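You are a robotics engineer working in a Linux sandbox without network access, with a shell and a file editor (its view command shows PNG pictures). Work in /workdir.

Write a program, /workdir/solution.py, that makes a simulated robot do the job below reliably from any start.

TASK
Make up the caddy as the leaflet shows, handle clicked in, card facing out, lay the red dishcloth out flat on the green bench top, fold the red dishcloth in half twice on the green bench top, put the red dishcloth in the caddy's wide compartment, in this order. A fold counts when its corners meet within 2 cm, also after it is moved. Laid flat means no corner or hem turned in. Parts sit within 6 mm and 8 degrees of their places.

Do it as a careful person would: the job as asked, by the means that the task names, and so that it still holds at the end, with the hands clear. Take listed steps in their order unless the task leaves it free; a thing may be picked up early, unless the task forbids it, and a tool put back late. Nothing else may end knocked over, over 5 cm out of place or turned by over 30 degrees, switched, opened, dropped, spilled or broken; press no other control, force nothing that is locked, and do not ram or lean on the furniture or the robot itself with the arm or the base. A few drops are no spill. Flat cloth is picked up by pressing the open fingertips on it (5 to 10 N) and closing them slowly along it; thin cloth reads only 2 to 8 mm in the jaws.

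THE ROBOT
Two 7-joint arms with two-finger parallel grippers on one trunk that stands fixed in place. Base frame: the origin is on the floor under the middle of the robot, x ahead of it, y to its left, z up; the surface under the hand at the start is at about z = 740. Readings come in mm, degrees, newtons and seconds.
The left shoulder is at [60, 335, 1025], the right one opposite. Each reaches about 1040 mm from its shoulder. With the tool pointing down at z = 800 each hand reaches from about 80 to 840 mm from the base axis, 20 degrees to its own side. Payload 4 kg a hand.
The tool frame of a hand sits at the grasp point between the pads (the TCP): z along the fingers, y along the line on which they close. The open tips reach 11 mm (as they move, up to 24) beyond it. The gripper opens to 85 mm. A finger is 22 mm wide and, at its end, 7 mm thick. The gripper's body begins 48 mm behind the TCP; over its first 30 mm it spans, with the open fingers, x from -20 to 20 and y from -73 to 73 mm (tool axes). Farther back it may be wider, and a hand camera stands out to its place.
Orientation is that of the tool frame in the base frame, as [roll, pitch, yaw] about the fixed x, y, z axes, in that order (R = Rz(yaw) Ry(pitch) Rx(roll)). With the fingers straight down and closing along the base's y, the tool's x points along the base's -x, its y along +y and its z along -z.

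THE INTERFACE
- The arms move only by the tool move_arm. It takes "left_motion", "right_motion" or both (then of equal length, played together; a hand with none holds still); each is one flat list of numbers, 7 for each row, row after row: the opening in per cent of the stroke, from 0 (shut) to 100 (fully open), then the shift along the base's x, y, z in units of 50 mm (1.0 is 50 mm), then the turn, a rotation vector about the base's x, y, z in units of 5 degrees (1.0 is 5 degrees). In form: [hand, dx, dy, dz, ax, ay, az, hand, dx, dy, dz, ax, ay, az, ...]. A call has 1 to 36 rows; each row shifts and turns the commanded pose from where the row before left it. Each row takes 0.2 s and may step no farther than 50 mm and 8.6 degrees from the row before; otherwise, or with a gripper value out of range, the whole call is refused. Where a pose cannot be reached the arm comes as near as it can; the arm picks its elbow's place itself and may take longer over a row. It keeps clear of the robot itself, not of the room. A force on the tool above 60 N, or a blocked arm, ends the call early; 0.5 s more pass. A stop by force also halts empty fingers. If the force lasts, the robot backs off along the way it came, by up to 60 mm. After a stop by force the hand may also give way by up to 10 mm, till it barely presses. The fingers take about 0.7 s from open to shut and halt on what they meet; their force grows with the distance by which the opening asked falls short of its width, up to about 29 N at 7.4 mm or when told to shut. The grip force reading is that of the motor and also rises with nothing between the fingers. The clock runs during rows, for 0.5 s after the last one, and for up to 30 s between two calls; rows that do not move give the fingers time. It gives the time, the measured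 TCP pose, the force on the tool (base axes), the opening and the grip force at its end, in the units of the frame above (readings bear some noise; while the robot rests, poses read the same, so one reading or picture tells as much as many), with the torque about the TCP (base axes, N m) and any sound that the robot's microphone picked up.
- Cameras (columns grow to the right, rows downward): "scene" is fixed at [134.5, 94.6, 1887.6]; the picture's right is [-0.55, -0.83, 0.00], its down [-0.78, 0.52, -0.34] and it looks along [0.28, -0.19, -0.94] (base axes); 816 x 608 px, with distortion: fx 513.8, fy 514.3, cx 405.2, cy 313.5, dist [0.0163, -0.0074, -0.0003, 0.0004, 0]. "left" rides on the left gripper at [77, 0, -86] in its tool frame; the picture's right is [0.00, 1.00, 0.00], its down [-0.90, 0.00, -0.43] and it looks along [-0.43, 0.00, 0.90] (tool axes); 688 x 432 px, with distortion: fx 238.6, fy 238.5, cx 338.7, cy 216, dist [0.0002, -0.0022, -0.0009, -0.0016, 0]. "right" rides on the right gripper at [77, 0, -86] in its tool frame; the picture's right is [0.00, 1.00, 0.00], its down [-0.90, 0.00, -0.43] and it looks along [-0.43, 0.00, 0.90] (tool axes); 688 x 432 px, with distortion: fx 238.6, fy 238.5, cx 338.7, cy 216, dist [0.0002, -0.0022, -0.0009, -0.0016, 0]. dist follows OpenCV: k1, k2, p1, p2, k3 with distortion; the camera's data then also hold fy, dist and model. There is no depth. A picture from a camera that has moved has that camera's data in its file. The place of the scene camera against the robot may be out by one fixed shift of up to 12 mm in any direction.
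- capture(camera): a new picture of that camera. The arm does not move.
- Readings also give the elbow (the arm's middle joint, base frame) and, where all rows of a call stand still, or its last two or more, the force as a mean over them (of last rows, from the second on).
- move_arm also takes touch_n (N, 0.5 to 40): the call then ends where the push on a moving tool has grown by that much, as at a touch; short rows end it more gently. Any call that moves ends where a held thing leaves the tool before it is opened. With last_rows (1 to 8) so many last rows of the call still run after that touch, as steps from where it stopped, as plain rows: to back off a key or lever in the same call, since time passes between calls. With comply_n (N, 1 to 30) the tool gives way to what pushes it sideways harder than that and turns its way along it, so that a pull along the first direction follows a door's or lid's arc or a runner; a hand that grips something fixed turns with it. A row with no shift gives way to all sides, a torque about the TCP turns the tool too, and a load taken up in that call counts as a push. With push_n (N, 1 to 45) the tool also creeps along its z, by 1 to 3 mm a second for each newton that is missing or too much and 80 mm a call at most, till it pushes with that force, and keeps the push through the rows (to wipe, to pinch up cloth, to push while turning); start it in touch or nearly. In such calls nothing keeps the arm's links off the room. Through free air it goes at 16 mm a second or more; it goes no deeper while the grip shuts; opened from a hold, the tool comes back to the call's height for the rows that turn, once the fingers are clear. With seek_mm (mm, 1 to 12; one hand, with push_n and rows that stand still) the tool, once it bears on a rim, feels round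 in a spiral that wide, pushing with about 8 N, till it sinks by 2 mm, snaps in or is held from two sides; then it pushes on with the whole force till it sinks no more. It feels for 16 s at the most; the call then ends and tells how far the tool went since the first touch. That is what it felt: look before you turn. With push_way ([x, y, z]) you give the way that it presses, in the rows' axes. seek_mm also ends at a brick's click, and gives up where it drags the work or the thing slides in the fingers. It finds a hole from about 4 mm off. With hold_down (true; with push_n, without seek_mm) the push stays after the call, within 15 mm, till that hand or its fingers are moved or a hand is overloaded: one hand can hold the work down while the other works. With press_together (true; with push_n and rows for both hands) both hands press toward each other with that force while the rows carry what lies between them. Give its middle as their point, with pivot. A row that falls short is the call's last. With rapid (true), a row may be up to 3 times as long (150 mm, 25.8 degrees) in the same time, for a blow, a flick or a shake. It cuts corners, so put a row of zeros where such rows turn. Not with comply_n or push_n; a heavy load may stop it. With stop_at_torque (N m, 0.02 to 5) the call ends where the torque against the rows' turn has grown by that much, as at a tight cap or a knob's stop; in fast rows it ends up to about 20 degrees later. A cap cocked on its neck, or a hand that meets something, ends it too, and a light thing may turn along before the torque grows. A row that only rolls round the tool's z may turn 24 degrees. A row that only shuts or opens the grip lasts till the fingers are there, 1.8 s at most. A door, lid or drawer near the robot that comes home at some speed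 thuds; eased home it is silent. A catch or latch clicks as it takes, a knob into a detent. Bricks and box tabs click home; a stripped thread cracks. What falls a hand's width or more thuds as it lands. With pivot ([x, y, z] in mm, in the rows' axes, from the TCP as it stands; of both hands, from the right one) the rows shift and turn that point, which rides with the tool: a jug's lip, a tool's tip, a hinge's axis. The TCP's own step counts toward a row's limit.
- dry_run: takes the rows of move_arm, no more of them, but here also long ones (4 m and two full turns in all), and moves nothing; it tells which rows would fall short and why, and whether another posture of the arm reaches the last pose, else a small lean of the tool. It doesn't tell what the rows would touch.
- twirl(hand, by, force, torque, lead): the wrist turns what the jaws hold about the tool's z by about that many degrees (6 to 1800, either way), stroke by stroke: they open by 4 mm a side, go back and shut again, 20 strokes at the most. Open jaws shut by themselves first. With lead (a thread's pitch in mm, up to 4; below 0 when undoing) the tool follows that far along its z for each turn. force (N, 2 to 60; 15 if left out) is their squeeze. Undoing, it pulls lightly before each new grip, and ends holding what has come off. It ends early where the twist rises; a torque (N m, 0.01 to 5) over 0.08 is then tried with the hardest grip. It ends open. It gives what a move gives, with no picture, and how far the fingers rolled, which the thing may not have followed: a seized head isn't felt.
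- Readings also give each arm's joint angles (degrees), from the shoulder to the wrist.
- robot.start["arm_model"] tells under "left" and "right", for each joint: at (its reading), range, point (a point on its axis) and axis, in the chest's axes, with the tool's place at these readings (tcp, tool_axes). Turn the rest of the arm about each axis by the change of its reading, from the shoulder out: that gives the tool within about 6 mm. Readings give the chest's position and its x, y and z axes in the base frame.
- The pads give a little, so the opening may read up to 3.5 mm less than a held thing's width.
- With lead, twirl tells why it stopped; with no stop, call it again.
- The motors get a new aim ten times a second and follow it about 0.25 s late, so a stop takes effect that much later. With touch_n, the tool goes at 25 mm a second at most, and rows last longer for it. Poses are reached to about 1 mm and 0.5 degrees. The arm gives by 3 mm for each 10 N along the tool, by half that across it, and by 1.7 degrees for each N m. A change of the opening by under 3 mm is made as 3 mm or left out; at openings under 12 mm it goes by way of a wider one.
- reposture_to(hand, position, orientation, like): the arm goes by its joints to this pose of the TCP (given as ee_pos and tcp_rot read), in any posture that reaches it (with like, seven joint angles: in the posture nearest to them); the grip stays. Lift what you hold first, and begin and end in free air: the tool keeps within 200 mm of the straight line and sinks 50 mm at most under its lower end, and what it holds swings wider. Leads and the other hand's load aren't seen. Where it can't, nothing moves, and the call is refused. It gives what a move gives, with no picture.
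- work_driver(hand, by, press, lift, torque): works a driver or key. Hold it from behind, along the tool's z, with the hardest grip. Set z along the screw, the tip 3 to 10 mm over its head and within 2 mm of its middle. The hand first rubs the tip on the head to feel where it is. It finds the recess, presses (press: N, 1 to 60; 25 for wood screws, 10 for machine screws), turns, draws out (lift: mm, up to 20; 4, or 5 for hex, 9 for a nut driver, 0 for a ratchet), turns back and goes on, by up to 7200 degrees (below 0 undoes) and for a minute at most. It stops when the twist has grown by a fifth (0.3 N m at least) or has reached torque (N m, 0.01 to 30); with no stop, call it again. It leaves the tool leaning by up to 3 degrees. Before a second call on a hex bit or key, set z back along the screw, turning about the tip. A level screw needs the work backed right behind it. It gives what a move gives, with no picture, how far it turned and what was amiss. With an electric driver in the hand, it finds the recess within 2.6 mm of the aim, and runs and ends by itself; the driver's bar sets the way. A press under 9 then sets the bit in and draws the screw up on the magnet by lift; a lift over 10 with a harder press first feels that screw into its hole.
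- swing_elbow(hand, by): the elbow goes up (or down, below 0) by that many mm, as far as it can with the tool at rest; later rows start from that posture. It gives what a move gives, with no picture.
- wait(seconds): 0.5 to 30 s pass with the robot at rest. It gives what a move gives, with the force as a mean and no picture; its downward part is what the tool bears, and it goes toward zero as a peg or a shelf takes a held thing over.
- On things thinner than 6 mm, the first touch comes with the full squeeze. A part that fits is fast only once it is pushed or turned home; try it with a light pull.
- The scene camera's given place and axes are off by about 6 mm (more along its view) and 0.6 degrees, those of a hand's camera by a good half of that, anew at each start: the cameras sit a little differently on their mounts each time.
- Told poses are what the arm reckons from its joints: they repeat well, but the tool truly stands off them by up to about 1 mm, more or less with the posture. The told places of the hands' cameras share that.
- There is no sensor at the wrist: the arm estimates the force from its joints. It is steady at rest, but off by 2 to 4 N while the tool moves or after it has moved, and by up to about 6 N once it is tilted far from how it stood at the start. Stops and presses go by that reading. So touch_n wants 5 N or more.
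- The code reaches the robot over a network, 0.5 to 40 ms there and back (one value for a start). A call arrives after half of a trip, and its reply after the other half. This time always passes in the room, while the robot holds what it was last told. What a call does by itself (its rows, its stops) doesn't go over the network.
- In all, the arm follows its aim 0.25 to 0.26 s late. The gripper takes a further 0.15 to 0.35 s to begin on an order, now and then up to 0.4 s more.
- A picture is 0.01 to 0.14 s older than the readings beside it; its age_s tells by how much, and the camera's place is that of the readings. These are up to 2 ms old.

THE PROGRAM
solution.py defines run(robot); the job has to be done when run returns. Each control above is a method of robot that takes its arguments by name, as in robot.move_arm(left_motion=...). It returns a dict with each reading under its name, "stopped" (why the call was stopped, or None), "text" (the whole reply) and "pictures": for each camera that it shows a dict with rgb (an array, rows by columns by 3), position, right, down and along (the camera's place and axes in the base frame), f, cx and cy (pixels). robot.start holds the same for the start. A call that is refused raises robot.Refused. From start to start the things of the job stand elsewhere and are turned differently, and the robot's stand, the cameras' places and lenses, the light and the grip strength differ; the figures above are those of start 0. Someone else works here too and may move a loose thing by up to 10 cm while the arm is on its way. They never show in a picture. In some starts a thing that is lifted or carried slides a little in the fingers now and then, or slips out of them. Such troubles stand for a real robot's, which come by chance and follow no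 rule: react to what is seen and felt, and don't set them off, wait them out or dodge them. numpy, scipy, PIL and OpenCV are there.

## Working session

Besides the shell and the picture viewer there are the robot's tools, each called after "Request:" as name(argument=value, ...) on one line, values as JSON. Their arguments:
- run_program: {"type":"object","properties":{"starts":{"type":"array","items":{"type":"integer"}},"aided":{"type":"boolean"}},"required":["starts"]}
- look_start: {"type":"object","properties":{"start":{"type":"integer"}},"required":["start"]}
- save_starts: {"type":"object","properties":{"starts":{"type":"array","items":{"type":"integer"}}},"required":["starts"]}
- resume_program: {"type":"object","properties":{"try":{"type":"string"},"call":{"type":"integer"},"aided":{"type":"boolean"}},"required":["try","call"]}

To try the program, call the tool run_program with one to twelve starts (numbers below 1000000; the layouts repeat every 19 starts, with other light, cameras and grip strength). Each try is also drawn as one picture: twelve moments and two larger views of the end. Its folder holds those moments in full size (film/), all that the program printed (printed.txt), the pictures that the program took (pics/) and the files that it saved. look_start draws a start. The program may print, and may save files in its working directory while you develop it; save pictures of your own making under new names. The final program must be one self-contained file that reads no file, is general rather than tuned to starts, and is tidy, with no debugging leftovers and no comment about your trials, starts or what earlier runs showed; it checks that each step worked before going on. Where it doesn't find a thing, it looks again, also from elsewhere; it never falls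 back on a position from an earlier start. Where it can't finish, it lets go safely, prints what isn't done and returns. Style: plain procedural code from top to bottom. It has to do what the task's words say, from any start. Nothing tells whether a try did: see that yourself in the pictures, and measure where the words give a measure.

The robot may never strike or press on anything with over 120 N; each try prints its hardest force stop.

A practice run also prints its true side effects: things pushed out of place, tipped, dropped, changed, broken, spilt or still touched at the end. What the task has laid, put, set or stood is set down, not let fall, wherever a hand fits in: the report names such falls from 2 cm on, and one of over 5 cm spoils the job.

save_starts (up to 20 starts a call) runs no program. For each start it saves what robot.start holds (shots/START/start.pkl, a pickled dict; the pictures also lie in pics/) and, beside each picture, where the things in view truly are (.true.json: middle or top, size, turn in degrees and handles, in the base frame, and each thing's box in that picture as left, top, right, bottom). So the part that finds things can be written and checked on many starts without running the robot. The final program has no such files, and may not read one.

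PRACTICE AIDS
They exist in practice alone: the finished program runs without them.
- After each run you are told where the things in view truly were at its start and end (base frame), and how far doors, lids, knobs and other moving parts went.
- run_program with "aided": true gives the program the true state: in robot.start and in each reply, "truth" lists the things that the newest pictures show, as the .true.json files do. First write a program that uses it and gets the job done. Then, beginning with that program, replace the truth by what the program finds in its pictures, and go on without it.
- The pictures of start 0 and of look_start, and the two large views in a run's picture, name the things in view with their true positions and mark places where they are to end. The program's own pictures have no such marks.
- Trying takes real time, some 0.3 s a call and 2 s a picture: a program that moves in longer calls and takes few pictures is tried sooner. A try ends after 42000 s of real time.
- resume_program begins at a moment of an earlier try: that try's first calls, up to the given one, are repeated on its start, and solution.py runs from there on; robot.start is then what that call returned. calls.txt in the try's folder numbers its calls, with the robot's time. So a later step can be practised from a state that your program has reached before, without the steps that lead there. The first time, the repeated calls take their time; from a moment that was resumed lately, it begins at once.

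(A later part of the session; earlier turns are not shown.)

Request:
run_program(starts=[93,103,104,105,106,107,108,109,110,111,113,114], aided=true)

```text
start 93: the program ran to its end; ended at 746 s after 383 calls; force stops 0; side effects: none; picture: runs/078_start93/film.png
truly, at the start (base frame, mm): teal caddy middle [468.0, -230.0, 760.0], turned 26.0 degrees; white caddy insert middle [454.0, 393.0, 771.0], turned 6.0 degrees; dish gel bottle middle [347.0, 455.0, 810.0], turned -84.0 degrees; scouring powder tub middle [354.0, 383.0, 796.0], turned -84.0 degrees; pot brush middle [361.0, 311.0, 790.0], turned -84.0 degrees; combo price card middle [282.0, 426.0, 773.0], turned -84.0 degrees; green scouring pad middle [293.0, 315.0, 771.0], turned -84.0 degrees; teal caddy handle middle [518.0, 399.0, 811.0], turned 6.0 degrees; red dishcloth middle [444.0, 137.0, 759.0], its own corners [[398.0, 201.0, 741.0], [389.0, 75.0, 761.0], [433.0, 73.0, 778.0], [538.0, 185.0, 741.0]], 29% lying open; green bench top top [620.0, 65.0, 740.0], turned 90.0 degrees; caddy's wide compartment top [518.0, -219.0, 744.0], turned 26.0 degrees; caddy parts tray middle [404.0, 388.0, 755.0], turned -84.0 degrees; caddy leaflet middle [812.0, 9.0, 873.0], turned -80.0 degrees; yellow t-shirt middle [748.0, 460.0, 772.0], its own corners (two of the hem, then the upper outer ends) [[669.0, 455.0, 741.0], [741.0, 463.0, 741.0], [797.0, 361.0, 741.0], [693.0, 537.0, 741.0]], the middle of its top edge [832.0, 437.0, 745.0], 20% lying open
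truly, at the end (base frame, mm): teal caddy middle [390.0, -256.0, 760.0], turned -180.0 degrees; white caddy insert middle [496.0, -243.0, 769.0], turned -179.0 degrees; dish gel bottle middle [503.0, -180.0, 808.0], turned 180.0 degrees; scouring powder tub middle [503.0, -245.0, 794.0], turned -179.0 degrees; pot brush middle [502.0, -308.0, 788.0], turned -179.0 degrees; combo price card middle [338.0, -135.0, 779.0], turned -180.0 degrees; green scouring pad middle [342.0, -365.0, 777.0], turned -180.0 degrees; teal caddy handle middle [448.0, -244.0, 809.0], turned -180.0 degrees; red dishcloth middle [335.0, -245.0, 749.0], its own corners [[267.0, -314.0, 745.0], [267.0, -317.0, 751.0], [261.0, -316.0, 752.0], [282.0, -311.0, 768.0]], 26% lying open; green bench top top [620.0, 65.0, 740.0], turned 90.0 degrees; caddy's wide compartment top [340.0, -245.0, 744.0], turned -180.0 degrees; caddy parts tray middle [404.0, 388.0, 755.0], turned -84.0 degrees; yellow t-shirt middle [748.0, 460.0, 772.0], its own corners (two of the hem, then the upper outer ends) [[669.0, 455.0, 741.0], [741.0, 463.0, 741.0], [797.0, 361.0, 741.0], [693.0, 537.0, 741.0]], the middle of its top edge [832.0, 437.0, 745.0], 20% lying open
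EXC ^^^^^^^^^^^^^^^^^^^^^^^^^^^^^^^^^^^^^^^^^^^^^^^^^^^^^^^^^^^^^^^^^^^^^^^^^^^^^^^^^^^^^^^^^^
  File "solution.py", line 1802, in note
    if _time.time() - _T0 > 55 * 60: raise RuntimeError("wall budget")
                                     ^^^^^^^^^^^^^^^^^^^^^^^^^^^^^^^^^
RuntimeError: wall budget

start 103: the program ran to its end; ended at 375 s after 187 calls; force stops 0; side effects: none; picture: runs/078_start103/film.png
truly, at the start (base frame, mm): teal caddy middle [556.0, -203.0, 760.0], turned -19.0 degrees; white caddy insert middle [537.0, 458.0, 771.0], turned 3.0 degrees; dish gel bottle middle [434.0, 524.0, 810.0], turned -87.0 degrees; scouring powder tub middle [437.0, 452.0, 796.0], turned -87.0 degrees; pot brush middle [441.0, 381.0, 790.0], turned -87.0 degrees; combo price card middle [368.0, 499.0, 773.0], turned -87.0 degrees; green scouring pad middle [373.0, 387.0, 771.0], turned -87.0 degrees; teal caddy handle middle [602.0, 461.0, 811.0], turned 3.0 degrees; red dishcloth middle [555.0, 116.0, 757.0], its own corners [[515.0, 171.0, 741.0], [501.0, 42.0, 747.0], [553.0, 1.0, 741.0], [657.0, 165.0, 741.0]], 31% lying open; green bench top top [720.0, 115.0, 740.0], turned 90.0 degrees; caddy's wide compartment top [600.0, -230.0, 744.0], turned -19.0 degrees; caddy parts tray middle [487.0, 455.0, 755.0], turned -87.0 degrees; caddy leaflet middle [892.0, 124.0, 873.0], turned -83.0 degrees
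truly, at the end (base frame, mm): teal caddy middle [488.0, -264.0, 760.0], turned -180.0 degrees; white caddy insert middle [537.0, 458.0, 771.0], turned 3.0 degrees; dish gel bottle middle [434.0, 524.0, 810.0], turned -87.0 degrees; scouring powder tub middle [437.0, 452.0, 796.0], turned -87.0 degrees; pot brush middle [441.0, 381.0, 790.0], turned -87.0 degrees; combo price card middle [368.0, 499.0, 773.0], turned -87.0 degrees; green scouring pad middle [373.0, 387.0, 771.0], turned -87.0 degrees; teal caddy handle middle [602.0, 461.0, 811.0], turned 3.0 degrees; red dishcloth middle [436.0, -252.0, 750.0], its own corners [[366.0, -319.0, 745.0], [365.0, -317.0, 746.0], [367.0, -325.0, 746.0], [373.0, -319.0, 749.0]], 24% lying open; caddy's wide compartment top [438.0, -253.0, 744.0], turned -180.0 degrees; caddy parts tray middle [487.0, 455.0, 755.0], turned -87.0 degrees

start 104: the program ran to its end; ended at 439 s after 213 calls; force stops 0; side effects: none; picture: runs/078_start104/film.png
truly, at the start (base frame, mm): teal caddy middle [441.0, -133.0, 760.0], turned -13.0 degrees; white caddy insert middle [451.0, 359.0, 771.0], turned -5.0 degrees; dish gel bottle middle [359.0, 440.0, 810.0], turned -95.0 degrees; scouring powder tub middle [352.0, 369.0, 796.0], turned -95.0 degrees; pot brush middle [345.0, 297.0, 790.0], turned -95.0 degrees; combo price card middle [290.0, 425.0, 773.0], turned -95.0 degrees; green scouring pad middle [278.0, 313.0, 771.0], turned -95.0 degrees; teal caddy handle middle [516.0, 353.0, 811.0], turned -5.0 degrees; red dishcloth middle [466.0, 57.0, 762.0], its own corners [[437.0, 105.0, 741.0], [397.0, -25.0, 750.0], [448.0, -49.0, 786.0], [559.0, 117.0, 741.0]], 30% lying open; green bench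 top top [620.0, 65.0, 740.0], turned 90.0 degrees; caddy's wide compartment top [487.0, -156.0, 744.0], turned -13.0 degrees; caddy leaflet middle [800.0, 75.0, 873.0], turned -103.0 degrees; caddy parts tray middle [401.0, 364.0, 755.0], turned -95.0 degrees; yellow t-shirt middle [748.0, 460.0, 772.0], its own corners (two of the hem, then the upper outer ends) [[669.0, 455.0, 741.0], [741.0, 463.0, 741.0], [797.0, 361.0, 741.0], [693.0, 537.0, 741.0]], the middle of its top edge [832.0, 437.0, 745.0], 20% lying open
truly, at the end (base frame, mm): teal caddy middle [388.0, -255.0, 760.0], turned -180.0 degrees; white caddy insert middle [451.0, 359.0, 771.0], turned -5.0 degrees; dish gel bottle middle [359.0, 440.0, 810.0], turned -95.0 degrees; scouring powder tub middle [352.0, 369.0, 796.0], turned -95.0 degrees; pot brush middle [345.0, 297.0, 790.0], turned -95.0 degrees; combo price card middle [290.0, 425.0, 773.0], turned -95.0 degrees; green scouring pad middle [278.0, 313.0, 771.0], turned -95.0 degrees; teal caddy handle middle [516.0, 353.0, 811.0], turned -5.0 degrees; red dishcloth middle [337.0, -243.0, 750.0], its own corners [[279.0, -320.0, 745.0], [280.0, -318.0, 747.0], [264.0, -317.0, 749.0], [271.0, -309.0, 760.0]], 26% lying open; caddy's wide compartment top [338.0, -243.0, 744.0], turned -180.0 degrees; caddy parts tray middle [401.0, 364.0, 755.0], turned -95.0 degrees

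start 105: the program ran to its end; ended at 410 s after 209 calls; force stops 0; side effects: none; picture: runs/078_start105/film.png
truly, at the start (base frame, mm): teal caddy middle [525.0, -181.0, 760.0], turned -88.0 degrees; white caddy insert middle [492.0, 391.0, 771.0], turned -6.0 degrees; dish gel bottle middle [401.0, 473.0, 810.0], turned -96.0 degrees; scouring powder tub middle [393.0, 401.0, 796.0], turned -96.0 degrees; pot brush middle [385.0, 330.0, 790.0], turned -96.0 degrees; combo price card middle [331.0, 458.0, 773.0], turned -96.0 degrees; green scouring pad middle [319.0, 347.0, 771.0], turned -96.0 degrees; teal caddy handle middle [557.0, 384.0, 811.0], turned -6.0 degrees; red dishcloth middle [491.0, 35.0, 760.0], its own corners [[448.0, 84.0, 741.0], [418.0, -28.0, 769.0], [491.0, -79.0, 772.0], [585.0, 82.0, 741.0]], 30% lying open; green bench top top [670.0, 65.0, 740.0], turned 90.0 degrees; caddy's wide compartment top [515.0, -232.0, 744.0], turned -88.0 degrees; caddy parts tray middle [443.0, 396.0, 755.0], turned -96.0 degrees
truly, at the end (base frame, mm): teal caddy middle [437.0, -251.0, 760.0], turned -180.0 degrees; white caddy insert middle [492.0, 391.0, 771.0], turned -6.0 degrees; dish gel bottle middle [401.0, 473.0, 810.0], turned -96.0 degrees; scouring powder tub middle [393.0, 401.0, 796.0], turned -96.0 degrees; pot brush middle [385.0, 330.0, 790.0], turned -96.0 degrees; combo price card middle [331.0, 458.0, 773.0], turned -96.0 degrees; green scouring pad middle [319.0, 347.0, 771.0], turned -96.0 degrees; teal caddy handle middle [557.0, 384.0, 811.0], turned -6.0 degrees; red dishcloth middle [376.0, -251.0, 751.0], its own corners [[322.0, -336.0, 745.0], [325.0, -334.0, 747.0], [305.0, -319.0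, 748.0], [319.0, -320.0, 749.0]], 25% lying open; green bench top top [670.0, 65.0, 740.0], turned 90.0 degrees; caddy's wide compartment top [387.0, -240.0, 744.0], turned -180.0 degrees; caddy parts tray middle [443.0, 396.0, 755.0], turned -96.0 degrees; yellow t-shirt middle [798.0, 460.0, 772.0], its own corners (two of the hem, then the upper outer ends) [[719.0, 455.0, 741.0], [791.0, 463.0, 741.0], [847.0, 361.0, 741.0], [743.0, 537.0, 741.0]], the middle of its top edge [882.0, 437.0, 745.0], 20% lying open

start 106: the program ran to its end; ended at 549 s after 251 calls; force stops 0; side effects: dishcloth is still touched; picture: runs/078_start106/film.png
truly, at the start (base frame, mm): teal caddy middle [415.0, -249.0, 760.0], turned 99.0 degrees; white caddy insert middle [442.0, 445.0, 771.0], turned -4.0 degrees; dish gel bottle middle [348.0, 524.0, 810.0], turned -94.0 degrees; scouring powder tub middle [342.0, 452.0, 796.0], turned -94.0 degrees; pot brush middle [337.0, 380.0, 790.0], turned -94.0 degrees; combo price card middle [279.0, 507.0, 773.0], turned -94.0 degrees; green scouring pad middle [270.0, 395.0, 771.0], turned -94.0 degrees; teal caddy handle middle [507.0, 441.0, 811.0], turned -4.0 degrees; red dishcloth middle [465.0, 91.0, 758.0], its own corners [[431.0, 136.0, 741.0], [393.0, 15.0, 742.0], [457.0, 11.0, 785.0], [554.0, 151.0, 741.0]], 30% lying open; green bench top top [620.0, 115.0, 740.0], turned 90.0 degrees; caddy's wide compartment top [419.0, -198.0, 744.0], turned 99.0 degrees; caddy leaflet middle [706.0, 162.0, 873.0], turned -95.0 degrees; caddy parts tray middle [392.0, 449.0, 755.0], turned -94.0 degrees
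truly, at the end (base frame, mm): teal caddy middle [388.0, -342.0, 760.0], turned 0.0 degrees; white caddy insert middle [442.0, 445.0, 771.0], turned -4.0 degrees; dish gel bottle middle [348.0, 524.0, 810.0], turned -94.0 degrees; scouring powder tub middle [342.0, 452.0, 796.0], turned -94.0 degrees; pot brush middle [337.0, 380.0, 790.0], turned -94.0 degrees; combo price card middle [279.0, 507.0, 773.0], turned -94.0 degrees; green scouring pad middle [270.0, 395.0, 771.0], turned -94.0 degrees; teal caddy handle middle [507.0, 441.0, 811.0], turned -4.0 degrees; red dishcloth middle [519.0, 6.0, 749.0], its own corners [[533.0, 103.0, 741.0], [502.0, 142.0, 760.0], [507.0, 10.0, 741.0], [488.0, -123.0, 751.0]], 28% lying open; green bench top top [620.0, 115.0, 740.0], turned 90.0 degrees; caddy's wide compartment top [438.0, -354.0, 744.0], turned 0.0 degrees; caddy leaflet middle [706.0, 162.0, 873.0], turned -95.0 degrees; caddy parts tray middle [392.0, 449.0, 755.0], turned -94.0 degrees
EXC tion.py", line 154, in play
    reply = note(state["robot"].move_arm(**motion, **options))
  File "solution.py", line 1802, in note
    if _time.time() - _T0 > 55 * 60: raise RuntimeError("wall budget")
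                                     ^^^^^^^^^^^^^^^^^^^^^^^^^^^^^^^^^
RuntimeError: wall budget

start 107: the program ran to its end; ended at 381 s after 186 calls; force stops 0; side effects: none; picture: runs/078_start107/film.png
truly, at the start (base frame, mm): teal caddy middle [444.0, -84.0, 760.0], turned 73.0 degrees; white caddy insert middle [439.0, 502.0, 771.0], turned 6.0 degrees; dish gel bottle middle [332.0, 563.0, 810.0], turned -84.0 degrees; scouring powder tub middle [339.0, 492.0, 796.0], turned -84.0 degrees; pot brush middle [347.0, 420.0, 790.0], turned -84.0 degrees; combo price card middle [267.0, 535.0, 773.0], turned -84.0 degrees; green scouring pad middle [278.0, 423.0, 771.0], turned -84.0 degrees; teal caddy handle middle [504.0, 509.0, 811.0], turned 6.0 degrees; red dishcloth middle [528.0, 169.0, 758.0], its own corners [[496.0, 222.0, 741.0], [464.0, 87.0, 745.0], [496.0, 63.0, 766.0], [634.0, 224.0, 741.0]], 32% lying open; green bench top top [620.0, 165.0, 740.0], turned 90.0 degrees; caddy's wide compartment top [470.0, -40.0, 744.0], turned 73.0 degrees; caddy parts tray middle [389.0, 497.0, 755.0], turned -84.0 degrees; caddy leaflet middle [784.0, 93.0, 873.0], turned -94.0 degrees
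truly, at the end (base frame, mm): teal caddy middle [387.0, -258.0, 760.0], turned -180.0 degrees; white caddy insert middle [439.0, 502.0, 771.0], turned 6.0 degrees; dish gel bottle middle [332.0, 563.0, 810.0], turned -84.0 degrees; scouring powder tub middle [339.0, 492.0, 796.0], turned -84.0 degrees; pot brush middle [347.0, 420.0, 790.0], turned -84.0 degrees; combo price card middle [267.0, 535.0, 773.0], turned -84.0 degrees; green scouring pad middle [278.0, 423.0, 771.0], turned -84.0 degrees; teal caddy handle middle [504.0, 509.0, 811.0], turned 6.0 degrees; red dishcloth middle [329.0, -253.0, 750.0], its own corners [[262.0, -328.0, 745.0], [264.0, -327.0, 747.0], [263.0, -325.0, 748.0], [274.0, -323.0, 750.0]], 25% lying open; green bench top top [620.0, 165.0, 740.0], turned 90.0 degrees; caddy's wide compartment top [337.0, -247.0, 744.0], turned -180.0 degrees; caddy parts tray middle [389.0, 497.0, 755.0], turned -84.0 degrees; yellow t-shirt middle [748.0, 560.0, 772.0], its own corners (two of the hem, then the upper outer ends) [[669.0, 555.0, 741.0], [741.0, 563.0, 741.0], [797.0, 461.0, 741.0], [693.0, 637.0, 741.0]], the middle of its top edge [832.0, 537.0, 745.0], 20% lying open

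start 108: the program ran to its end; ended at 408 s after 210 calls; force stops 0; side effects: none; picture: runs/078_start108/film.png
truly, at the start (base frame, mm): teal caddy middle [419.0, -128.0, 760.0], turned -13.0 degrees; white caddy insert middle [460.0, 405.0, 771.0], turned 3.0 degrees; dish gel bottle middle [357.0, 473.0, 810.0], turned -87.0 degrees; scouring powder tub middle [360.0, 401.0, 796.0], turned -87.0 degrees; pot brush middle [363.0, 329.0, 790.0], turned -87.0 degrees; combo price card middle [291.0, 447.0, 773.0], turned -87.0 degrees; green scouring pad middle [295.0, 336.0, 771.0], turned -87.0 degrees; teal caddy handle middle [525.0, 408.0, 811.0], turned 3.0 degrees; red dishcloth middle [513.0, 39.0, 761.0], its own corners [[477.0, 107.0, 741.0], [423.0, -9.0, 767.0], [518.0, -74.0, 799.0], [606.0, 53.0, 741.0]], 30% lying open; green bench top top [620.0, 65.0, 740.0], turned 90.0 degrees; caddy's wide compartment top [465.0, -151.0, 744.0], turned -13.0 degrees; caddy leaflet middle [785.0, 110.0, 873.0], turned -77.0 degrees; caddy parts tray middle [410.0, 403.0, 755.0], turned -87.0 degrees; yellow t-shirt middle [748.0, 460.0, 772.0], its own corners (two of the hem, then the upper outer ends) [[669.0, 455.0, 741.0], [741.0, 463.0, 741.0], [797.0, 361.0, 741.0], [693.0, 537.0, 741.0]], the middle of its top edge [832.0, 437.0, 745.0], 20% lying open
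truly, at the end (base frame, mm): teal caddy middle [383.0, -394.0, 760.0], turned 1.0 degrees; white caddy insert middle [460.0, 405.0, 771.0], turned 3.0 degrees; dish gel bottle middle [357.0, 473.0, 810.0], turned -87.0 degrees; scouring powder tub middle [360.0, 401.0, 796.0], turned -87.0 degrees; pot brush middle [363.0, 329.0, 790.0], turned -87.0 degrees; combo price card middle [291.0, 447.0, 773.0], turned -87.0 degrees; green scouring pad middle [295.0, 336.0, 771.0], turned -87.0 degrees; teal caddy handle middle [525.0, 408.0, 811.0], turned 3.0 degrees; red dishcloth middle [380.0, 35.0, 744.0], its own corners [[298.0, -18.0, 743.0], [313.0, -43.0, 741.0], [315.0, -42.0, 743.0], [306.0, -21.0, 741.0]], 28% lying open; green bench top top [620.0, 65.0, 740.0], turned 90.0 degrees; caddy's wide compartment top [433.0, -405.0, 744.0], turned 1.0 degrees; caddy parts tray middle [410.0, 403.0, 755.0], turned -87.0 degrees; yellow t-shirt middle [748.0, 460.0, 772.0], its own corners (two of the hem, then the upper outer ends) [[669.0, 455.0, 741.0], [741.0, 463.0, 741.0], [797.0, 361.0, 741.0], [693.0, 537.0, 741.0]], the middle of its top edge [832.0, 437.0, 745.0], 20% lying open; caddy leaflet middle [785.0, 110.0, 873.0], turned -77.0 degrees

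start 109: the program ran to its end; ended at 507 s after 233 calls; force stops 0; side effects: none; picture: runs/078_start109/film.png
truly, at the start (base frame, mm): teal caddy middle [471.0, -188.0, 760.0], turned 79.0 degrees; white caddy insert middle [448.0, 383.0, 771.0], turned 1.0 degrees; dish gel bottle middle [346.0, 453.0, 810.0], turned -89.0 degrees; scouring powder tub middle [348.0, 381.0, 796.0], turned -89.0 degrees; pot brush middle [349.0, 309.0, 790.0], turned -89.0 degrees; combo price card middle [279.0, 429.0, 773.0], turned -89.0 degrees; green scouring pad middle [281.0, 317.0, 771.0], turned -89.0 degrees; teal caddy handle middle [513.0, 385.0, 811.0], turned 1.0 degrees; red dishcloth middle [473.0, 61.0, 757.0], its own corners [[427.0, 140.0, 741.0], [391.0, -12.0, 743.0], [466.0, -30.0, 784.0], [556.0, 111.0, 741.0]], 32% lying open; green bench top top [620.0, 65.0, 740.0], turned 90.0 degrees; caddy's wide compartment top [492.0, -141.0, 744.0], turned 79.0 degrees; caddy parts tray middle [398.0, 382.0, 755.0], turned -89.0 degrees; caddy leaflet middle [789.0, 90.0, 873.0], turned -75.0 degrees; yellow t-shirt middle [748.0, 460.0, 772.0], its own corners (two of the hem, then the upper outer ends) [[669.0, 455.0, 741.0], [741.0, 463.0, 741.0], [797.0, 361.0, 741.0], [693.0, 537.0, 741.0]], the middle of its top edge [832.0, 437.0, 745.0], 20% lying open
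truly, at the end (base frame, mm): teal caddy middle [390.0, -396.0, 760.0], turned 0.0 degrees; white caddy insert middle [448.0, 383.0, 771.0], turned 1.0 degrees; dish gel bottle middle [346.0, 453.0, 810.0], turned -89.0 degrees; scouring powder tub middle [348.0, 381.0, 796.0], turned -89.0 degrees; pot brush middle [349.0, 309.0, 790.0], turned -89.0 degrees; combo price card middle [279.0, 429.0, 773.0], turned -89.0 degrees; green scouring pad middle [281.0, 317.0, 771.0], turned -89.0 degrees; teal caddy handle middle [513.0, 385.0, 811.0], turned 1.0 degrees; red dishcloth middle [435.0, -15.0, 742.0], its own corners [[571.0, 136.0, 744.0], [303.0, 100.0, 771.0], [305.0, -175.0, 741.0], [587.0, -126.0, 741.0]], 94% lying open; green bench top top [620.0, 65.0, 740.0], turned 90.0 degrees; caddy's wide compartment top [440.0, -408.0, 744.0], turned 0.0 degrees; caddy parts tray middle [398.0, 382.0, 755.0], turned -89.0 degrees; yellow t-shirt middle [748.0, 460.0, 772.0], its own corners (two of the hem, then the upper outer ends) [[669.0, 455.0, 741.0], [741.0, 463.0, 741.0], [797.0, 361.0, 741.0], [693.0, 537.0, 741.0]], the middle of its top edge [832.0, 437.0, 745.0], 20% lying open; caddy leaflet middle [789.0, 90.0, 873.0], turned -75.0 degrees

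start 110: the program ran to its end; ended at 382 s after 184 calls; force stops 0; side effects: none; picture: runs/078_start110/film.png
truly, at the start (base frame, mm): teal caddy middle [420.0, -199.0, 760.0], turned 102.0 degrees; white caddy insert middle [455.0, 371.0, 771.0], turned -3.0 degrees; dish gel bottle middle [359.0, 448.0, 810.0], turned -93.0 degrees; scouring powder tub middle [355.0, 376.0, 796.0], turned -93.0 degrees; pot brush middle [351.0, 305.0, 790.0], turned -93.0 degrees; combo price card middle [291.0, 430.0, 773.0], turned -93.0 degrees; green scouring pad middle [283.0, 318.0, 771.0], turned -93.0 degrees; teal caddy handle middle [520.0, 367.0, 811.0], turned -3.0 degrees; red dishcloth middle [491.0, 92.0, 762.0], its own corners [[458.0, 169.0, 741.0], [433.0, 48.0, 755.0], [454.0, 23.0, 748.0], [578.0, 89.0, 741.0]], 23% lying open; green bench top top [620.0, 65.0, 740.0], turned 90.0 degrees; caddy's wide compartment top [421.0, -147.0, 744.0], turned 102.0 degrees; caddy leaflet middle [765.0, 73.0, 873.0], turned -94.0 degrees; caddy parts tray middle [405.0, 373.0, 755.0], turned -93.0 degrees
truly, at the end (base frame, mm): teal caddy middle [386.0, -395.0, 760.0], turned 1.0 degrees; white caddy insert middle [455.0, 371.0, 771.0], turned -3.0 degrees; dish gel bottle middle [359.0, 448.0, 810.0], turned -93.0 degrees; scouring powder tub middle [355.0, 376.0, 796.0], turned -93.0 degrees; pot brush middle [351.0, 305.0, 790.0], turned -93.0 degrees; combo price card middle [291.0, 430.0, 773.0], turned -93.0 degrees; green scouring pad middle [283.0, 318.0, 771.0], turned -93.0 degrees; teal caddy handle middle [520.0, 367.0, 811.0], turned -3.0 degrees; red dishcloth middle [375.0, 51.0, 750.0], its own corners [[305.0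, -24.0, 743.0], [316.0, -9.0, 741.0], [269.0, 55.0, 741.0], [275.0, 20.0, 741.0]], 29% lying open; green bench top top [620.0, 65.0, 740.0], turned 90.0 degrees; caddy's wide compartment top [436.0, -406.0, 744.0], turned 1.0 degrees; caddy parts tray middle [405.0, 373.0, 755.0], turned -93.0 degrees; yellow t-shirt middle [748.0, 460.0, 772.0], its own corners (two of the hem, then the upper outer ends) [[669.0, 455.0, 741.0], [741.0, 463.0, 741.0], [797.0, 361.0, 741.0], [693.0, 537.0, 741.0]], the middle of its top edge [832.0, 437.0, 745.0], 20% lying open; caddy leaflet middle [765.0, 73.0, 873.0], turned -94.0 degrees

start 111: the program ran to its end; ended at 617 s after 283 calls; force stops 0; side effects: none; picture: runs/078_start111/film.png
truly, at the start (base frame, mm): teal caddy middle [463.0, -302.0, 760.0], turned 116.0 degrees; white caddy insert middle [448.0, 264.0, 771.0], turned -6.0 degrees; dish gel bottle middle [356.0, 346.0, 810.0], turned -96.0 degrees; scouring powder tub middle [348.0, 274.0, 796.0], turned -96.0 degrees; pot brush middle [341.0, 203.0, 790.0], turned -96.0 degrees; combo price card middle [287.0, 331.0, 773.0], turned -96.0 degrees; green scouring pad middle [274.0, 220.0, 771.0], turned -96.0 degrees; teal caddy handle middle [512.0, 257.0, 811.0], turned -6.0 degrees; red dishcloth middle [478.0, -44.0, 761.0], its own corners [[448.0, 7.0, 742.0], [398.0, -116.0, 769.0], [455.0, -143.0, 782.0], [570.0, 7.0, 741.0]], 30% lying open; green bench top top [620.0, -35.0, 740.0], turned 90.0 degrees; caddy's wide compartment top [451.0, -252.0, 744.0], turned 116.0 degrees; caddy parts tray middle [398.0, 269.0, 755.0], turned -96.0 degrees
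truly, at the end (base frame, mm): teal caddy middle [385.0, -251.0, 760.0], turned 180.0 degrees; white caddy insert middle [519.0, 261.0, 771.0], turned 8.0 degrees; dish gel bottle middle [411.0, 317.0, 810.0], turned -82.0 degrees; scouring powder tub middle [421.0, 246.0, 796.0], turned -82.0 degrees; pot brush middle [431.0, 175.0, 790.0], turned -82.0 degrees; combo price card middle [348.0, 285.0, 773.0], turned -81.0 degrees; green scouring pad middle [361.0, 175.0, 771.0], turned -82.0 degrees; teal caddy handle middle [585.0, 271.0, 811.0], turned 9.0 degrees; red dishcloth middle [325.0, -247.0, 750.0], its own corners [[271.0, -328.0, 755.0], [273.0, -325.0, 751.0], [272.0, -325.0, 746.0], [238.0, -307.0, 745.0]], 25% lying open; green bench top top [620.0, -35.0, 740.0], turned 90.0 degrees; caddy's wide compartment top [335.0, -240.0, 744.0], turned 180.0 degrees; caddy parts tray middle [472.0, 253.0, 755.0], turned -81.0 degrees; yellow t-shirt middle [748.0, 360.0, 772.0], its own corners (two of the hem, then the upper outer ends) [[669.0, 355.0, 741.0], [741.0, 363.0, 741.0], [797.0, 261.0, 741.0], [693.0, 437.0, 741.0]], the middle of its top edge [832.0, 337.0, 745.0], 20% lying open

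start 113: the program ran to its end; ended at 368 s after 187 calls; force stops 0; side effects: none; picture: runs/078_start113/film.png
truly, at the start (base frame, mm): teal caddy middle [441.0, -238.0, 760.0], turned -124.0 degrees; white caddy insert middle [454.0, 391.0, 771.0], turned -1.0 degrees; dish gel bottle middle [355.0, 465.0, 810.0], turned -91.0 degrees; scouring powder tub middle [354.0, 393.0, 796.0], turned -91.0 degrees; pot brush middle [352.0, 321.0, 790.0], turned -91.0 degrees; combo price card middle [287.0, 445.0, 773.0], turned -91.0 degrees; green scouring pad middle [284.0, 333.0, 771.0], turned -91.0 degrees; teal caddy handle middle [519.0, 390.0, 811.0], turned -1.0 degrees; red dishcloth middle [473.0, 18.0, 755.0], its own corners [[418.0, 80.0, 741.0], [413.0, -44.0, 778.0], [559.0, -108.0, 741.0], [544.0, 72.0, 741.0]], 38% lying open; green bench top top [620.0, 65.0, 740.0], turned 90.0 degrees; caddy's wide compartment top [404.0, -273.0, 744.0], turned -124.0 degrees; caddy parts tray middle [404.0, 392.0, 755.0], turned -91.0 degrees; caddy leaflet middle [777.0, 26.0, 873.0], turned -85.0 degrees; yellow t-shirt middle [748.0, 460.0, 772.0], its own corners (two of the hem, then the upper outer ends) [[669.0, 455.0, 741.0], [741.0, 463.0, 741.0], [797.0, 361.0, 741.0], [693.0, 537.0, 741.0]], the middle of its top edge [832.0, 437.0, 745.0], 20% lying open
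truly, at the end (base frame, mm): teal caddy middle [388.0, -260.0, 760.0], turned 180.0 degrees; white caddy insert middle [454.0, 391.0, 771.0], turned -1.0 degrees; dish gel bottle middle [355.0, 465.0, 810.0], turned -91.0 degrees; scouring powder tub middle [354.0, 393.0, 796.0], turned -91.0 degrees; pot brush middle [352.0, 321.0, 790.0], turned -91.0 degrees; combo price card middle [287.0, 445.0, 773.0], turned -91.0 degrees; green scouring pad middle [284.0, 333.0, 771.0], turned -91.0 degrees; teal caddy handle middle [519.0, 390.0, 811.0], turned -1.0 degrees; red dishcloth middle [335.0, -249.0, 749.0], its own corners [[268.0, -321.0, 745.0], [269.0, -320.0, 747.0], [268.0, -325.0, 748.0], [278.0, -324.0, 750.0]], 26% lying open; green bench top top [620.0, 65.0, 740.0], turned 90.0 degrees; caddy's wide compartment top [338.0, -248.0, 744.0], turned 180.0 degrees; caddy parts tray middle [404.0, 392.0, 755.0], turned -91.0 degrees; yellow t-shirt middle [748.0, 460.0, 772.0], its own corners (two of the hem, then the upper outer ends) [[669.0, 455.0, 741.0], [741.0, 463.0, 741.0], [797.0, 361.0, 741.0], [693.0, 537.0, 741.0]], the middle of its top edge [832.0, 437.0, 745.0], 20% lying open

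start 114: the program ran to its end; ended at 411 s after 205 calls; force stops 0; side effects: none; picture: runs/078_start114/film.png
truly, at the start (base frame, mm): teal caddy middle [429.0, -233.0, 760.0], turned -129.0 degrees; white caddy insert middle [435.0, 285.0, 771.0], turned -4.0 degrees; dish gel bottle middle [341.0, 364.0, 810.0], turned -94.0 degrees; scouring powder tub middle [336.0, 293.0, 796.0], turned -94.0 degrees; pot brush middle [330.0, 221.0, 790.0], turned -94.0 degrees; combo price card middle [273.0, 348.0, 773.0], turned -94.0 degrees; green scouring pad middle [263.0, 236.0, 771.0], turned -94.0 degrees; teal caddy handle middle [500.0, 280.0, 811.0], turned -4.0 degrees; red dishcloth middle [490.0, -12.0, 760.0], its own corners [[465.0, 60.0, 741.0], [405.0, -28.0, 786.0], [488.0, -119.0, 772.0], [592.0, 7.0, 741.0]], 28% lying open; green bench top top [620.0, -35.0, 740.0], turned 90.0 degrees; caddy's wide compartment top [389.0, -264.0, 744.0], turned -129.0 degrees; caddy leaflet middle [772.0, -89.0, 873.0], turned -80.0 degrees; caddy parts tray middle [386.0, 289.0, 755.0], turned -94.0 degrees; yellow t-shirt middle [748.0, 360.0, 772.0], its own corners (two of the hem, then the upper outer ends) [[669.0, 355.0, 741.0], [741.0, 363.0, 741.0], [797.0, 261.0, 741.0], [693.0, 437.0, 741.0]], the middle of its top edge [832.0, 337.0, 745.0], 20% lying open
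truly, at the end (base frame, mm): teal caddy middle [388.0, -252.0, 760.0], turned 180.0 degrees; white caddy insert middle [482.0, 277.0, 771.0], turned 2.0 degrees; dish gel bottle middle [379.0, 344.0, 810.0], turned -87.0 degrees; scouring powder tub middle [382.0, 272.0, 796.0], turned -88.0 degrees; pot brush middle [384.0, 200.0, 790.0], turned -87.0 degrees; combo price card middle [314.0, 319.0, 773.0], turned -87.0 degrees; green scouring pad middle [316.0, 208.0, 771.0], turned -88.0 degrees; teal caddy handle middle [548.0, 280.0, 811.0], turned 3.0 degrees; red dishcloth middle [331.0, -241.0, 750.0], its own corners [[269.0, -318.0, 745.0], [270.0, -316.0, 747.0], [264.0, -314.0, 753.0], [276.0, -314.0, 751.0]], 25% lying open; green bench top top [620.0, -35.0, 740.0], turned 90.0 degrees; caddy's wide compartment top [338.0, -241.0, 744.0], turned 180.0 degrees; caddy parts tray middle [433.0, 274.0, 755.0], turned -87.0 degrees; yellow t-shirt middle [748.0, 360.0, 772.0], its own corners (two of the hem, then the upper outer ends) [[669.0, 355.0, 741.0], [741.0, 363.0, 741.0], [797.0, 261.0, 741.0], [693.0, 437.0, 741.0]], the middle of its top edge [832.0, 337.0, 745.0], 20% lying open
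```

```bash
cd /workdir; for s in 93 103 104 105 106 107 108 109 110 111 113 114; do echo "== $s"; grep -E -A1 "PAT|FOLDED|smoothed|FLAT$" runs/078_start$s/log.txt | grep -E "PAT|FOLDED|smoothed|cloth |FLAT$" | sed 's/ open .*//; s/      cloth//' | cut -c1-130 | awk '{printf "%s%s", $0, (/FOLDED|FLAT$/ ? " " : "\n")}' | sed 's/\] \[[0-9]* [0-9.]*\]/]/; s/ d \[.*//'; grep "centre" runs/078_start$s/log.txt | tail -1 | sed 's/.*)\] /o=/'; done
```

```text
== 93
[286 545.0] FLAT [286 545.0]  285,-148,9 574,-145,9 574,147,1 296,129,21
[286 545.0] PAT 0 [ 285. -148.  749.] [ 278.9 -149.5]
[291 559.0] smoothed [ 288.6 -139.7  765.6  135.     0.1    0.1] [2.3 1.8 6.1]
[292 560.0] PAT 1 [ 574. -145.  749.] [ 573.2 -146.8]
[296 568.9] smoothed [ 565.3 -136.3  765.5  221.4    0.3   -0.2] [ 1.1 -0.4  9.3]
[297 569.9] PAT 3 [296. 129. 761.] [281.3 138.4]
[301 577.9] smoothed [291.  130.2 765.4 227.    0.3   0.3] [2.  1.4 7. ]
[305 588.5] PATTED True
[320 620.3] FOLDED [154.4 305. ] 1.08 jut 12.2 [320 620.3]  345,-154,10 337,-151,1 332,147,2 339,136,18
[342 656.8] FOLDED [157.9 159.6] 1.11 jut 15.7 [342 656.8]  318,-33,1 314,-37,7 311,-35,8 332,-32,23
[342 656.8] FOLDED [157.9 159.6] 1.11 jut 15.7 [342 656.8]  318,-33,1 314,-37,7 311,-35,8 332,-32,23
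[347 670.8] smoothed [316.4 -33.6 768.1 136.2   0.1   0.4] [ 1.  -0.3  7.8]
[350 674.6] FOLDED [158.3 160.1] 1.11 jut 11.6 [350 674.6]  312,-38,1 308,-43,5 305,-42,7 319,-46,22
[366 707.5] FOLDED [157.7 160. ] 1.11 jut 11.4 [366 707.5]  312,-38,1 308,-43,5 305,-42,7 319,-46,22
[381 741.0] FOLDED [156. 156.] 1.08 jut 17.3 [381 741.0]  267,-314,5 267,-317,11 261,-316,12 282,-311,28
o=5.95
== 103
[111 223.4] FLAT [111 223.4]  377,-144,1 671,-146,2 674,150,1 382,152,1
[126 252.4] FOLDED [154. 302.] 1.07 jut 5.6 [126 252.4]  374,-153,3 374,-150,1 372,147,1 375,144,3
[148 288.0] FOLDED [151.9 159.8] 1.08 jut 8.8 [148 288.0]  387,-47,1 383,-44,2 381,-51,3 381,-46,5
[148 288.0] FOLDED [151.9 159.8] 1.08 jut 8.8 [148 288.0]  387,-47,1 383,-44,2 381,-51,3 381,-46,5
[153 301.9] smoothed [384.8 -43.6 767.5 139.   -0.   -0. ] [-1.   1.1  7.9]
[156 305.8] FOLDED [152.4 158. ] 1.08 jut 8.8 [156 305.8]  387,-46,1 383,-44,2 380,-51,3 381,-46,5
[172 339.2] FOLDED [153.1 157.4] 1.08 jut 8.8 [172 339.2]  387,-46,1 383,-44,2 380,-51,3 381,-46,5
[187 375.2] FOLDED [147. 159.] 1.01 jut 6.2 [187 375.2]  366,-319,5 365,-317,6 367,-325,6 373,-319,9
o=3.250000000000001
== 104
[128 262.3] FLAT [128 262.3]  278,-146,1 572,-144,1 573,149,1 295,141,16
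[128 262.3] PAT 3 [295. 141. 756.] [280.7 141.9]
[133 276.4] smoothed [290.1 133.5 765.5 226.4   0.2   0.2] [0.6 0.2 6.8]
[137 286.2] PATTED True
[152 316.5] FOLDED [153.2 303.1] 1.07 jut 3.8 [152 316.5]  335,-150,3 335,-148,1 333,148,1 340,144,13
[174 353.4] FOLDED [159.1 157.3] 1.12 jut 6.2 [174 353.4]  323,-43,1 318,-34,3 300,-34,5 309,-29,17
[174 353.4] FOLDED [159.1 157.3] 1.12 jut 6.2 [174 353.4]  323,-43,1 318,-34,3 300,-34,5 309,-29,17
[179 366.3] smoothed [305.5 -32.3 765.9 133.    0.2  -0.1] [-0.7  0.4  7.8]
[182 370.2] FOLDED [159.7 157. ] 1.12 jut 6.2 [182 370.2]  323,-43,1 318,-34,3 300,-35,6 308,-30,14
[198 404.3] FOLDED [159.4 157.7] 1.12 jut 9.5 [198 404.3]  323,-43,1 318,-34,3 300,-35,6 308,-30,14
[213 438.5] FOLDED [155. 156.] 1.07 jut 8.8 [213 438.5]  279,-320,5 280,-318,7 264,-317,9 271,-309,20
o=4.15
== 105
[125 240.6] FLAT [125 240.6]  325,-150,1 617,-146,2 621,147,1 328,146,1
[140 271.7] FOLDED [153.8 304.1] 1.07 jut 3.8 [140 271.7]  331,-150,3 331,-145,1 332,151,1 335,147,3
[162 307.0] FOLDED [163.6 159. ] 1.11 jut 15.0 [162 307.0]  331,-42,1 329,-38,4 309,-27,1 324,-32,5
[162 307.0] FOLDED [163.6 159. ] 1.11 jut 15.0 [162 307.0]  331,-42,1 329,-38,4 309,-27,1 324,-32,5
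[167 319.8] smoothed [315.1 -29.  765.5 130.4   0.    0. ] [-0.1 -1.   7.6]
[170 323.8] FOLDED [163.9 159. ] 1.11 jut 15.0 [170 323.8]  331,-42,1 328,-38,3 307,-27,1 322,-33,4
[186 357.1] FOLDED [164.1 159.3] 1.11 jut 15.5 [186 357.1]  331,-42,1 328,-38,3 307,-27,1 322,-33,4
[201 392.1] FOLDED [147.4 166.1] 1.05 jut 21.6 [201 392.1]  322,-336,5 325,-334,7 305,-319,8 319,-320,9
o=4.6000000000000005
== 106
== 107
[110 230.2] FLAT [110 230.2]  279,-115,1 572,-114,1 574,181,1 285,181,1
[125 260.6] FOLDED [153.3 305.1] 1.07 jut 4.5 [125 260.6]  334,-119,2 334,-115,1 331,180,1 335,178,3
[147 296.9] FOLDED [155. 153.] 1.08 jut 2.2 [147 296.9]  321,-44,1 315,-39,1 315,-43,3 321,-43,5
[147 296.9] FOLDED [155. 153.] 1.08 jut 2.2 [147 296.9]  321,-44,1 315,-39,1 315,-43,3 321,-43,5
[152 310.0] smoothed [318.8 -36.4 768.  135.3  -0.    0.4] [-0.1 -2.   8. ]
[155 313.9] FOLDED [154.6 154.4] 1.09 jut 2.2 [155 313.9]  321,-44,1 315,-40,1 315,-43,3 321,-43,5
[171 346.8] FOLDED [154.4 154. ] 1.08 jut 2.2 [171 346.8]  321,-44,1 315,-40,1 315,-43,3 321,-43,5
[186 380.6] FOLDED [149.6 157.5] 1.05 jut 14.8 [186 380.6]  262,-328,5 264,-327,7 263,-325,8 274,-323,10
o=3.249999999999999
== 108
[157 308.3] FLAT [157 308.3]  565,-146,3 568,146,2 275,149,1 275,-149,1
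[172 339.4] FOLDED [152.3 306. ] 1.07 jut 6.1 [172 339.4]  333,-148,1 333,148,1 337,150,4 335,-148,3
[194 374.4] FOLDED [153.9 170.2] 1.14 jut 3.8 [194 374.4]  298,-18,2 312,-40,1 314,-39,3 306,-20,1
[194 374.4] FOLDED [153.9 170.2] 1.14 jut 3.8 [194 374.4]  298,-18,2 312,-40,1 314,-39,3 306,-20,1
[199 387.2] smoothed [307.9 -31.2 765.8 131.8   0.4  -0. ] [-1.7 -1.8  8.8]
[202 391.2] FOLDED [155.1 173.1] 1.16 jut 5.2 [202 391.2]  298,-18,3 313,-43,1 315,-42,3 306,-21,1
o=-1.9
== 109
== 110
[139 295.9] FLAT [139 295.9]  275,147,4 276,-149,5 571,-147,1 568,144,4
[154 326.2] FOLDED [155.6 309.2] 1.10 jut 6.2 [154 326.2]  343,154,3 336,-143,7 335,-150,2 336,146,1
[176 362.9] FOLDED [194.3 174.3] 1.24 jut 4.2 [176 362.9]  305,-24,3 316,-9,1 269,55,1 275,20,1
[176 362.9] FOLDED [194.3 174.3] 1.24 jut 4.2 [176 362.9]  305,-24,3 316,-9,1 269,55,1 275,20,1
o=5.949999999999999
== 111
[190 420.4] FLAT [190 420.4]  277,126,4 569,127,2 574,-167,1 286,-164,14
[190 420.4] PAT 3 [ 286. -164.  754.] [ 281.1 -164.8]
[195 434.1] smoothed [ 290.8 -155.4  765.3  135.8   -0.1    0.1] [0.6 0.1 7.6]
[199 443.2] PATTED True
[214 473.9] FOLDED [154. 305.] 1.07 jut 8.0 [214 473.9]  332,124,6 333,121,1 333,-168,1 337,-161,16
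[236 511.7] FOLDED [152. 155.] 1.07 jut 3.8 [236 511.7]  312,-37,12 312,-34,7 313,-36,3 323,-36,1
[236 511.7] FOLDED [152. 155.] 1.07 jut 3.8 [236 511.7]  312,-37,12 312,-34,7 313,-36,3 323,-36,1
[241 525.1] smoothed [317.3 -29.3 767.5 134.9   0.1   0.1] [-0.3  0.8  7.5]
[244 528.9] FOLDED [152. 156.] 1.08 jut 3.8 [244 528.9]  312,-37,10 312,-33,7 313,-35,3 323,-36,1
[260 564.8] FOLDED [153.7 155.1] 1.08 jut 3.8 [260 564.8]  312,-37,10 312,-33,7 313,-35,3 323,-36,1
[275 598.4] FOLDED [161.9 160. ] 1.09 jut 28.3 [275 598.4]  271,-328,15 273,-325,11 272,-325,6 238,-307,5
o=6.85
== 113
[111 215.9] FLAT [111 215.9]  277,-146,1 571,-146,1 573,149,1 284,150,1
[126 247.2] FOLDED [153.4 302.2] 1.06 jut 3.1 [126 247.2]  334,-153,3 334,-149,1 330,147,1 332,144,3
[148 284.1] FOLDED [155.  156.6] 1.10 jut 11.6 [148 284.1]  323,-44,1 320,-40,2 319,-49,3 328,-49,5
[148 284.1] FOLDED [155.  156.6] 1.10 jut 11.6 [148 284.1]  323,-44,1 320,-40,2 319,-49,3 328,-49,5
[153 297.0] smoothed [325.  -41.  767.1 137.5   0.3   0. ] [-0.6 -0.1  7.2]
[156 300.8] FOLDED [155.7 157.7] 1.11 jut 12.6 [156 300.8]  323,-44,1 320,-40,2 319,-49,3 327,-49,5
[172 335.7] FOLDED [154.7 156.2] 1.09 jut 11.6 [172 335.7]  323,-44,1 320,-40,2 319,-49,3 327,-49,5
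[187 368.4] FOLDED [150.8 157.6] 1.08 jut 13.8 [187 368.4]  268,-321,5 269,-320,7 268,-325,8 278,-324,10
o=3.699999999999999
== 114
[129 258.0] FLAT [129 258.0]  277,-154,3 572,-155,1 573,139,4 285,137,1
[144 289.4] FOLDED [155.1 305. ] 1.07 jut 4.7 [144 289.4]  332,-158,5 331,-154,1 334,142,2 337,136,3
[166 325.1] FOLDED [158.6 158.2] 1.10 jut 8.2 [166 325.1]  322,-42,1 321,-39,2 307,-33,6 313,-30,7
[166 325.1] FOLDED [158.6 158.2] 1.10 jut 8.2 [166 325.1]  322,-42,1 321,-39,2 307,-33,6 313,-30,7
[171 338.8] smoothed [314.2 -31.8 766.8 131.4   0.3   0.1] [ 1.4 -0.1  7.8]
[174 342.8] FOLDED [158.  157.1] 1.09 jut 7.2 [174 342.8]  322,-42,1 321,-39,2 307,-33,6 313,-30,7
[190 377.3] FOLDED [158.1 157.8] 1.10 jut 8.2 [190 377.3]  322,-42,1 321,-39,2 307,-33,6 313,-30,7
[205 410.7] FOLDED [147.6 154.8] 1.02 jut 14.3 [205 410.7]  269,-318,5 270,-316,7 264,-314,13 276,-314,11
o=3.7000000000000006
```

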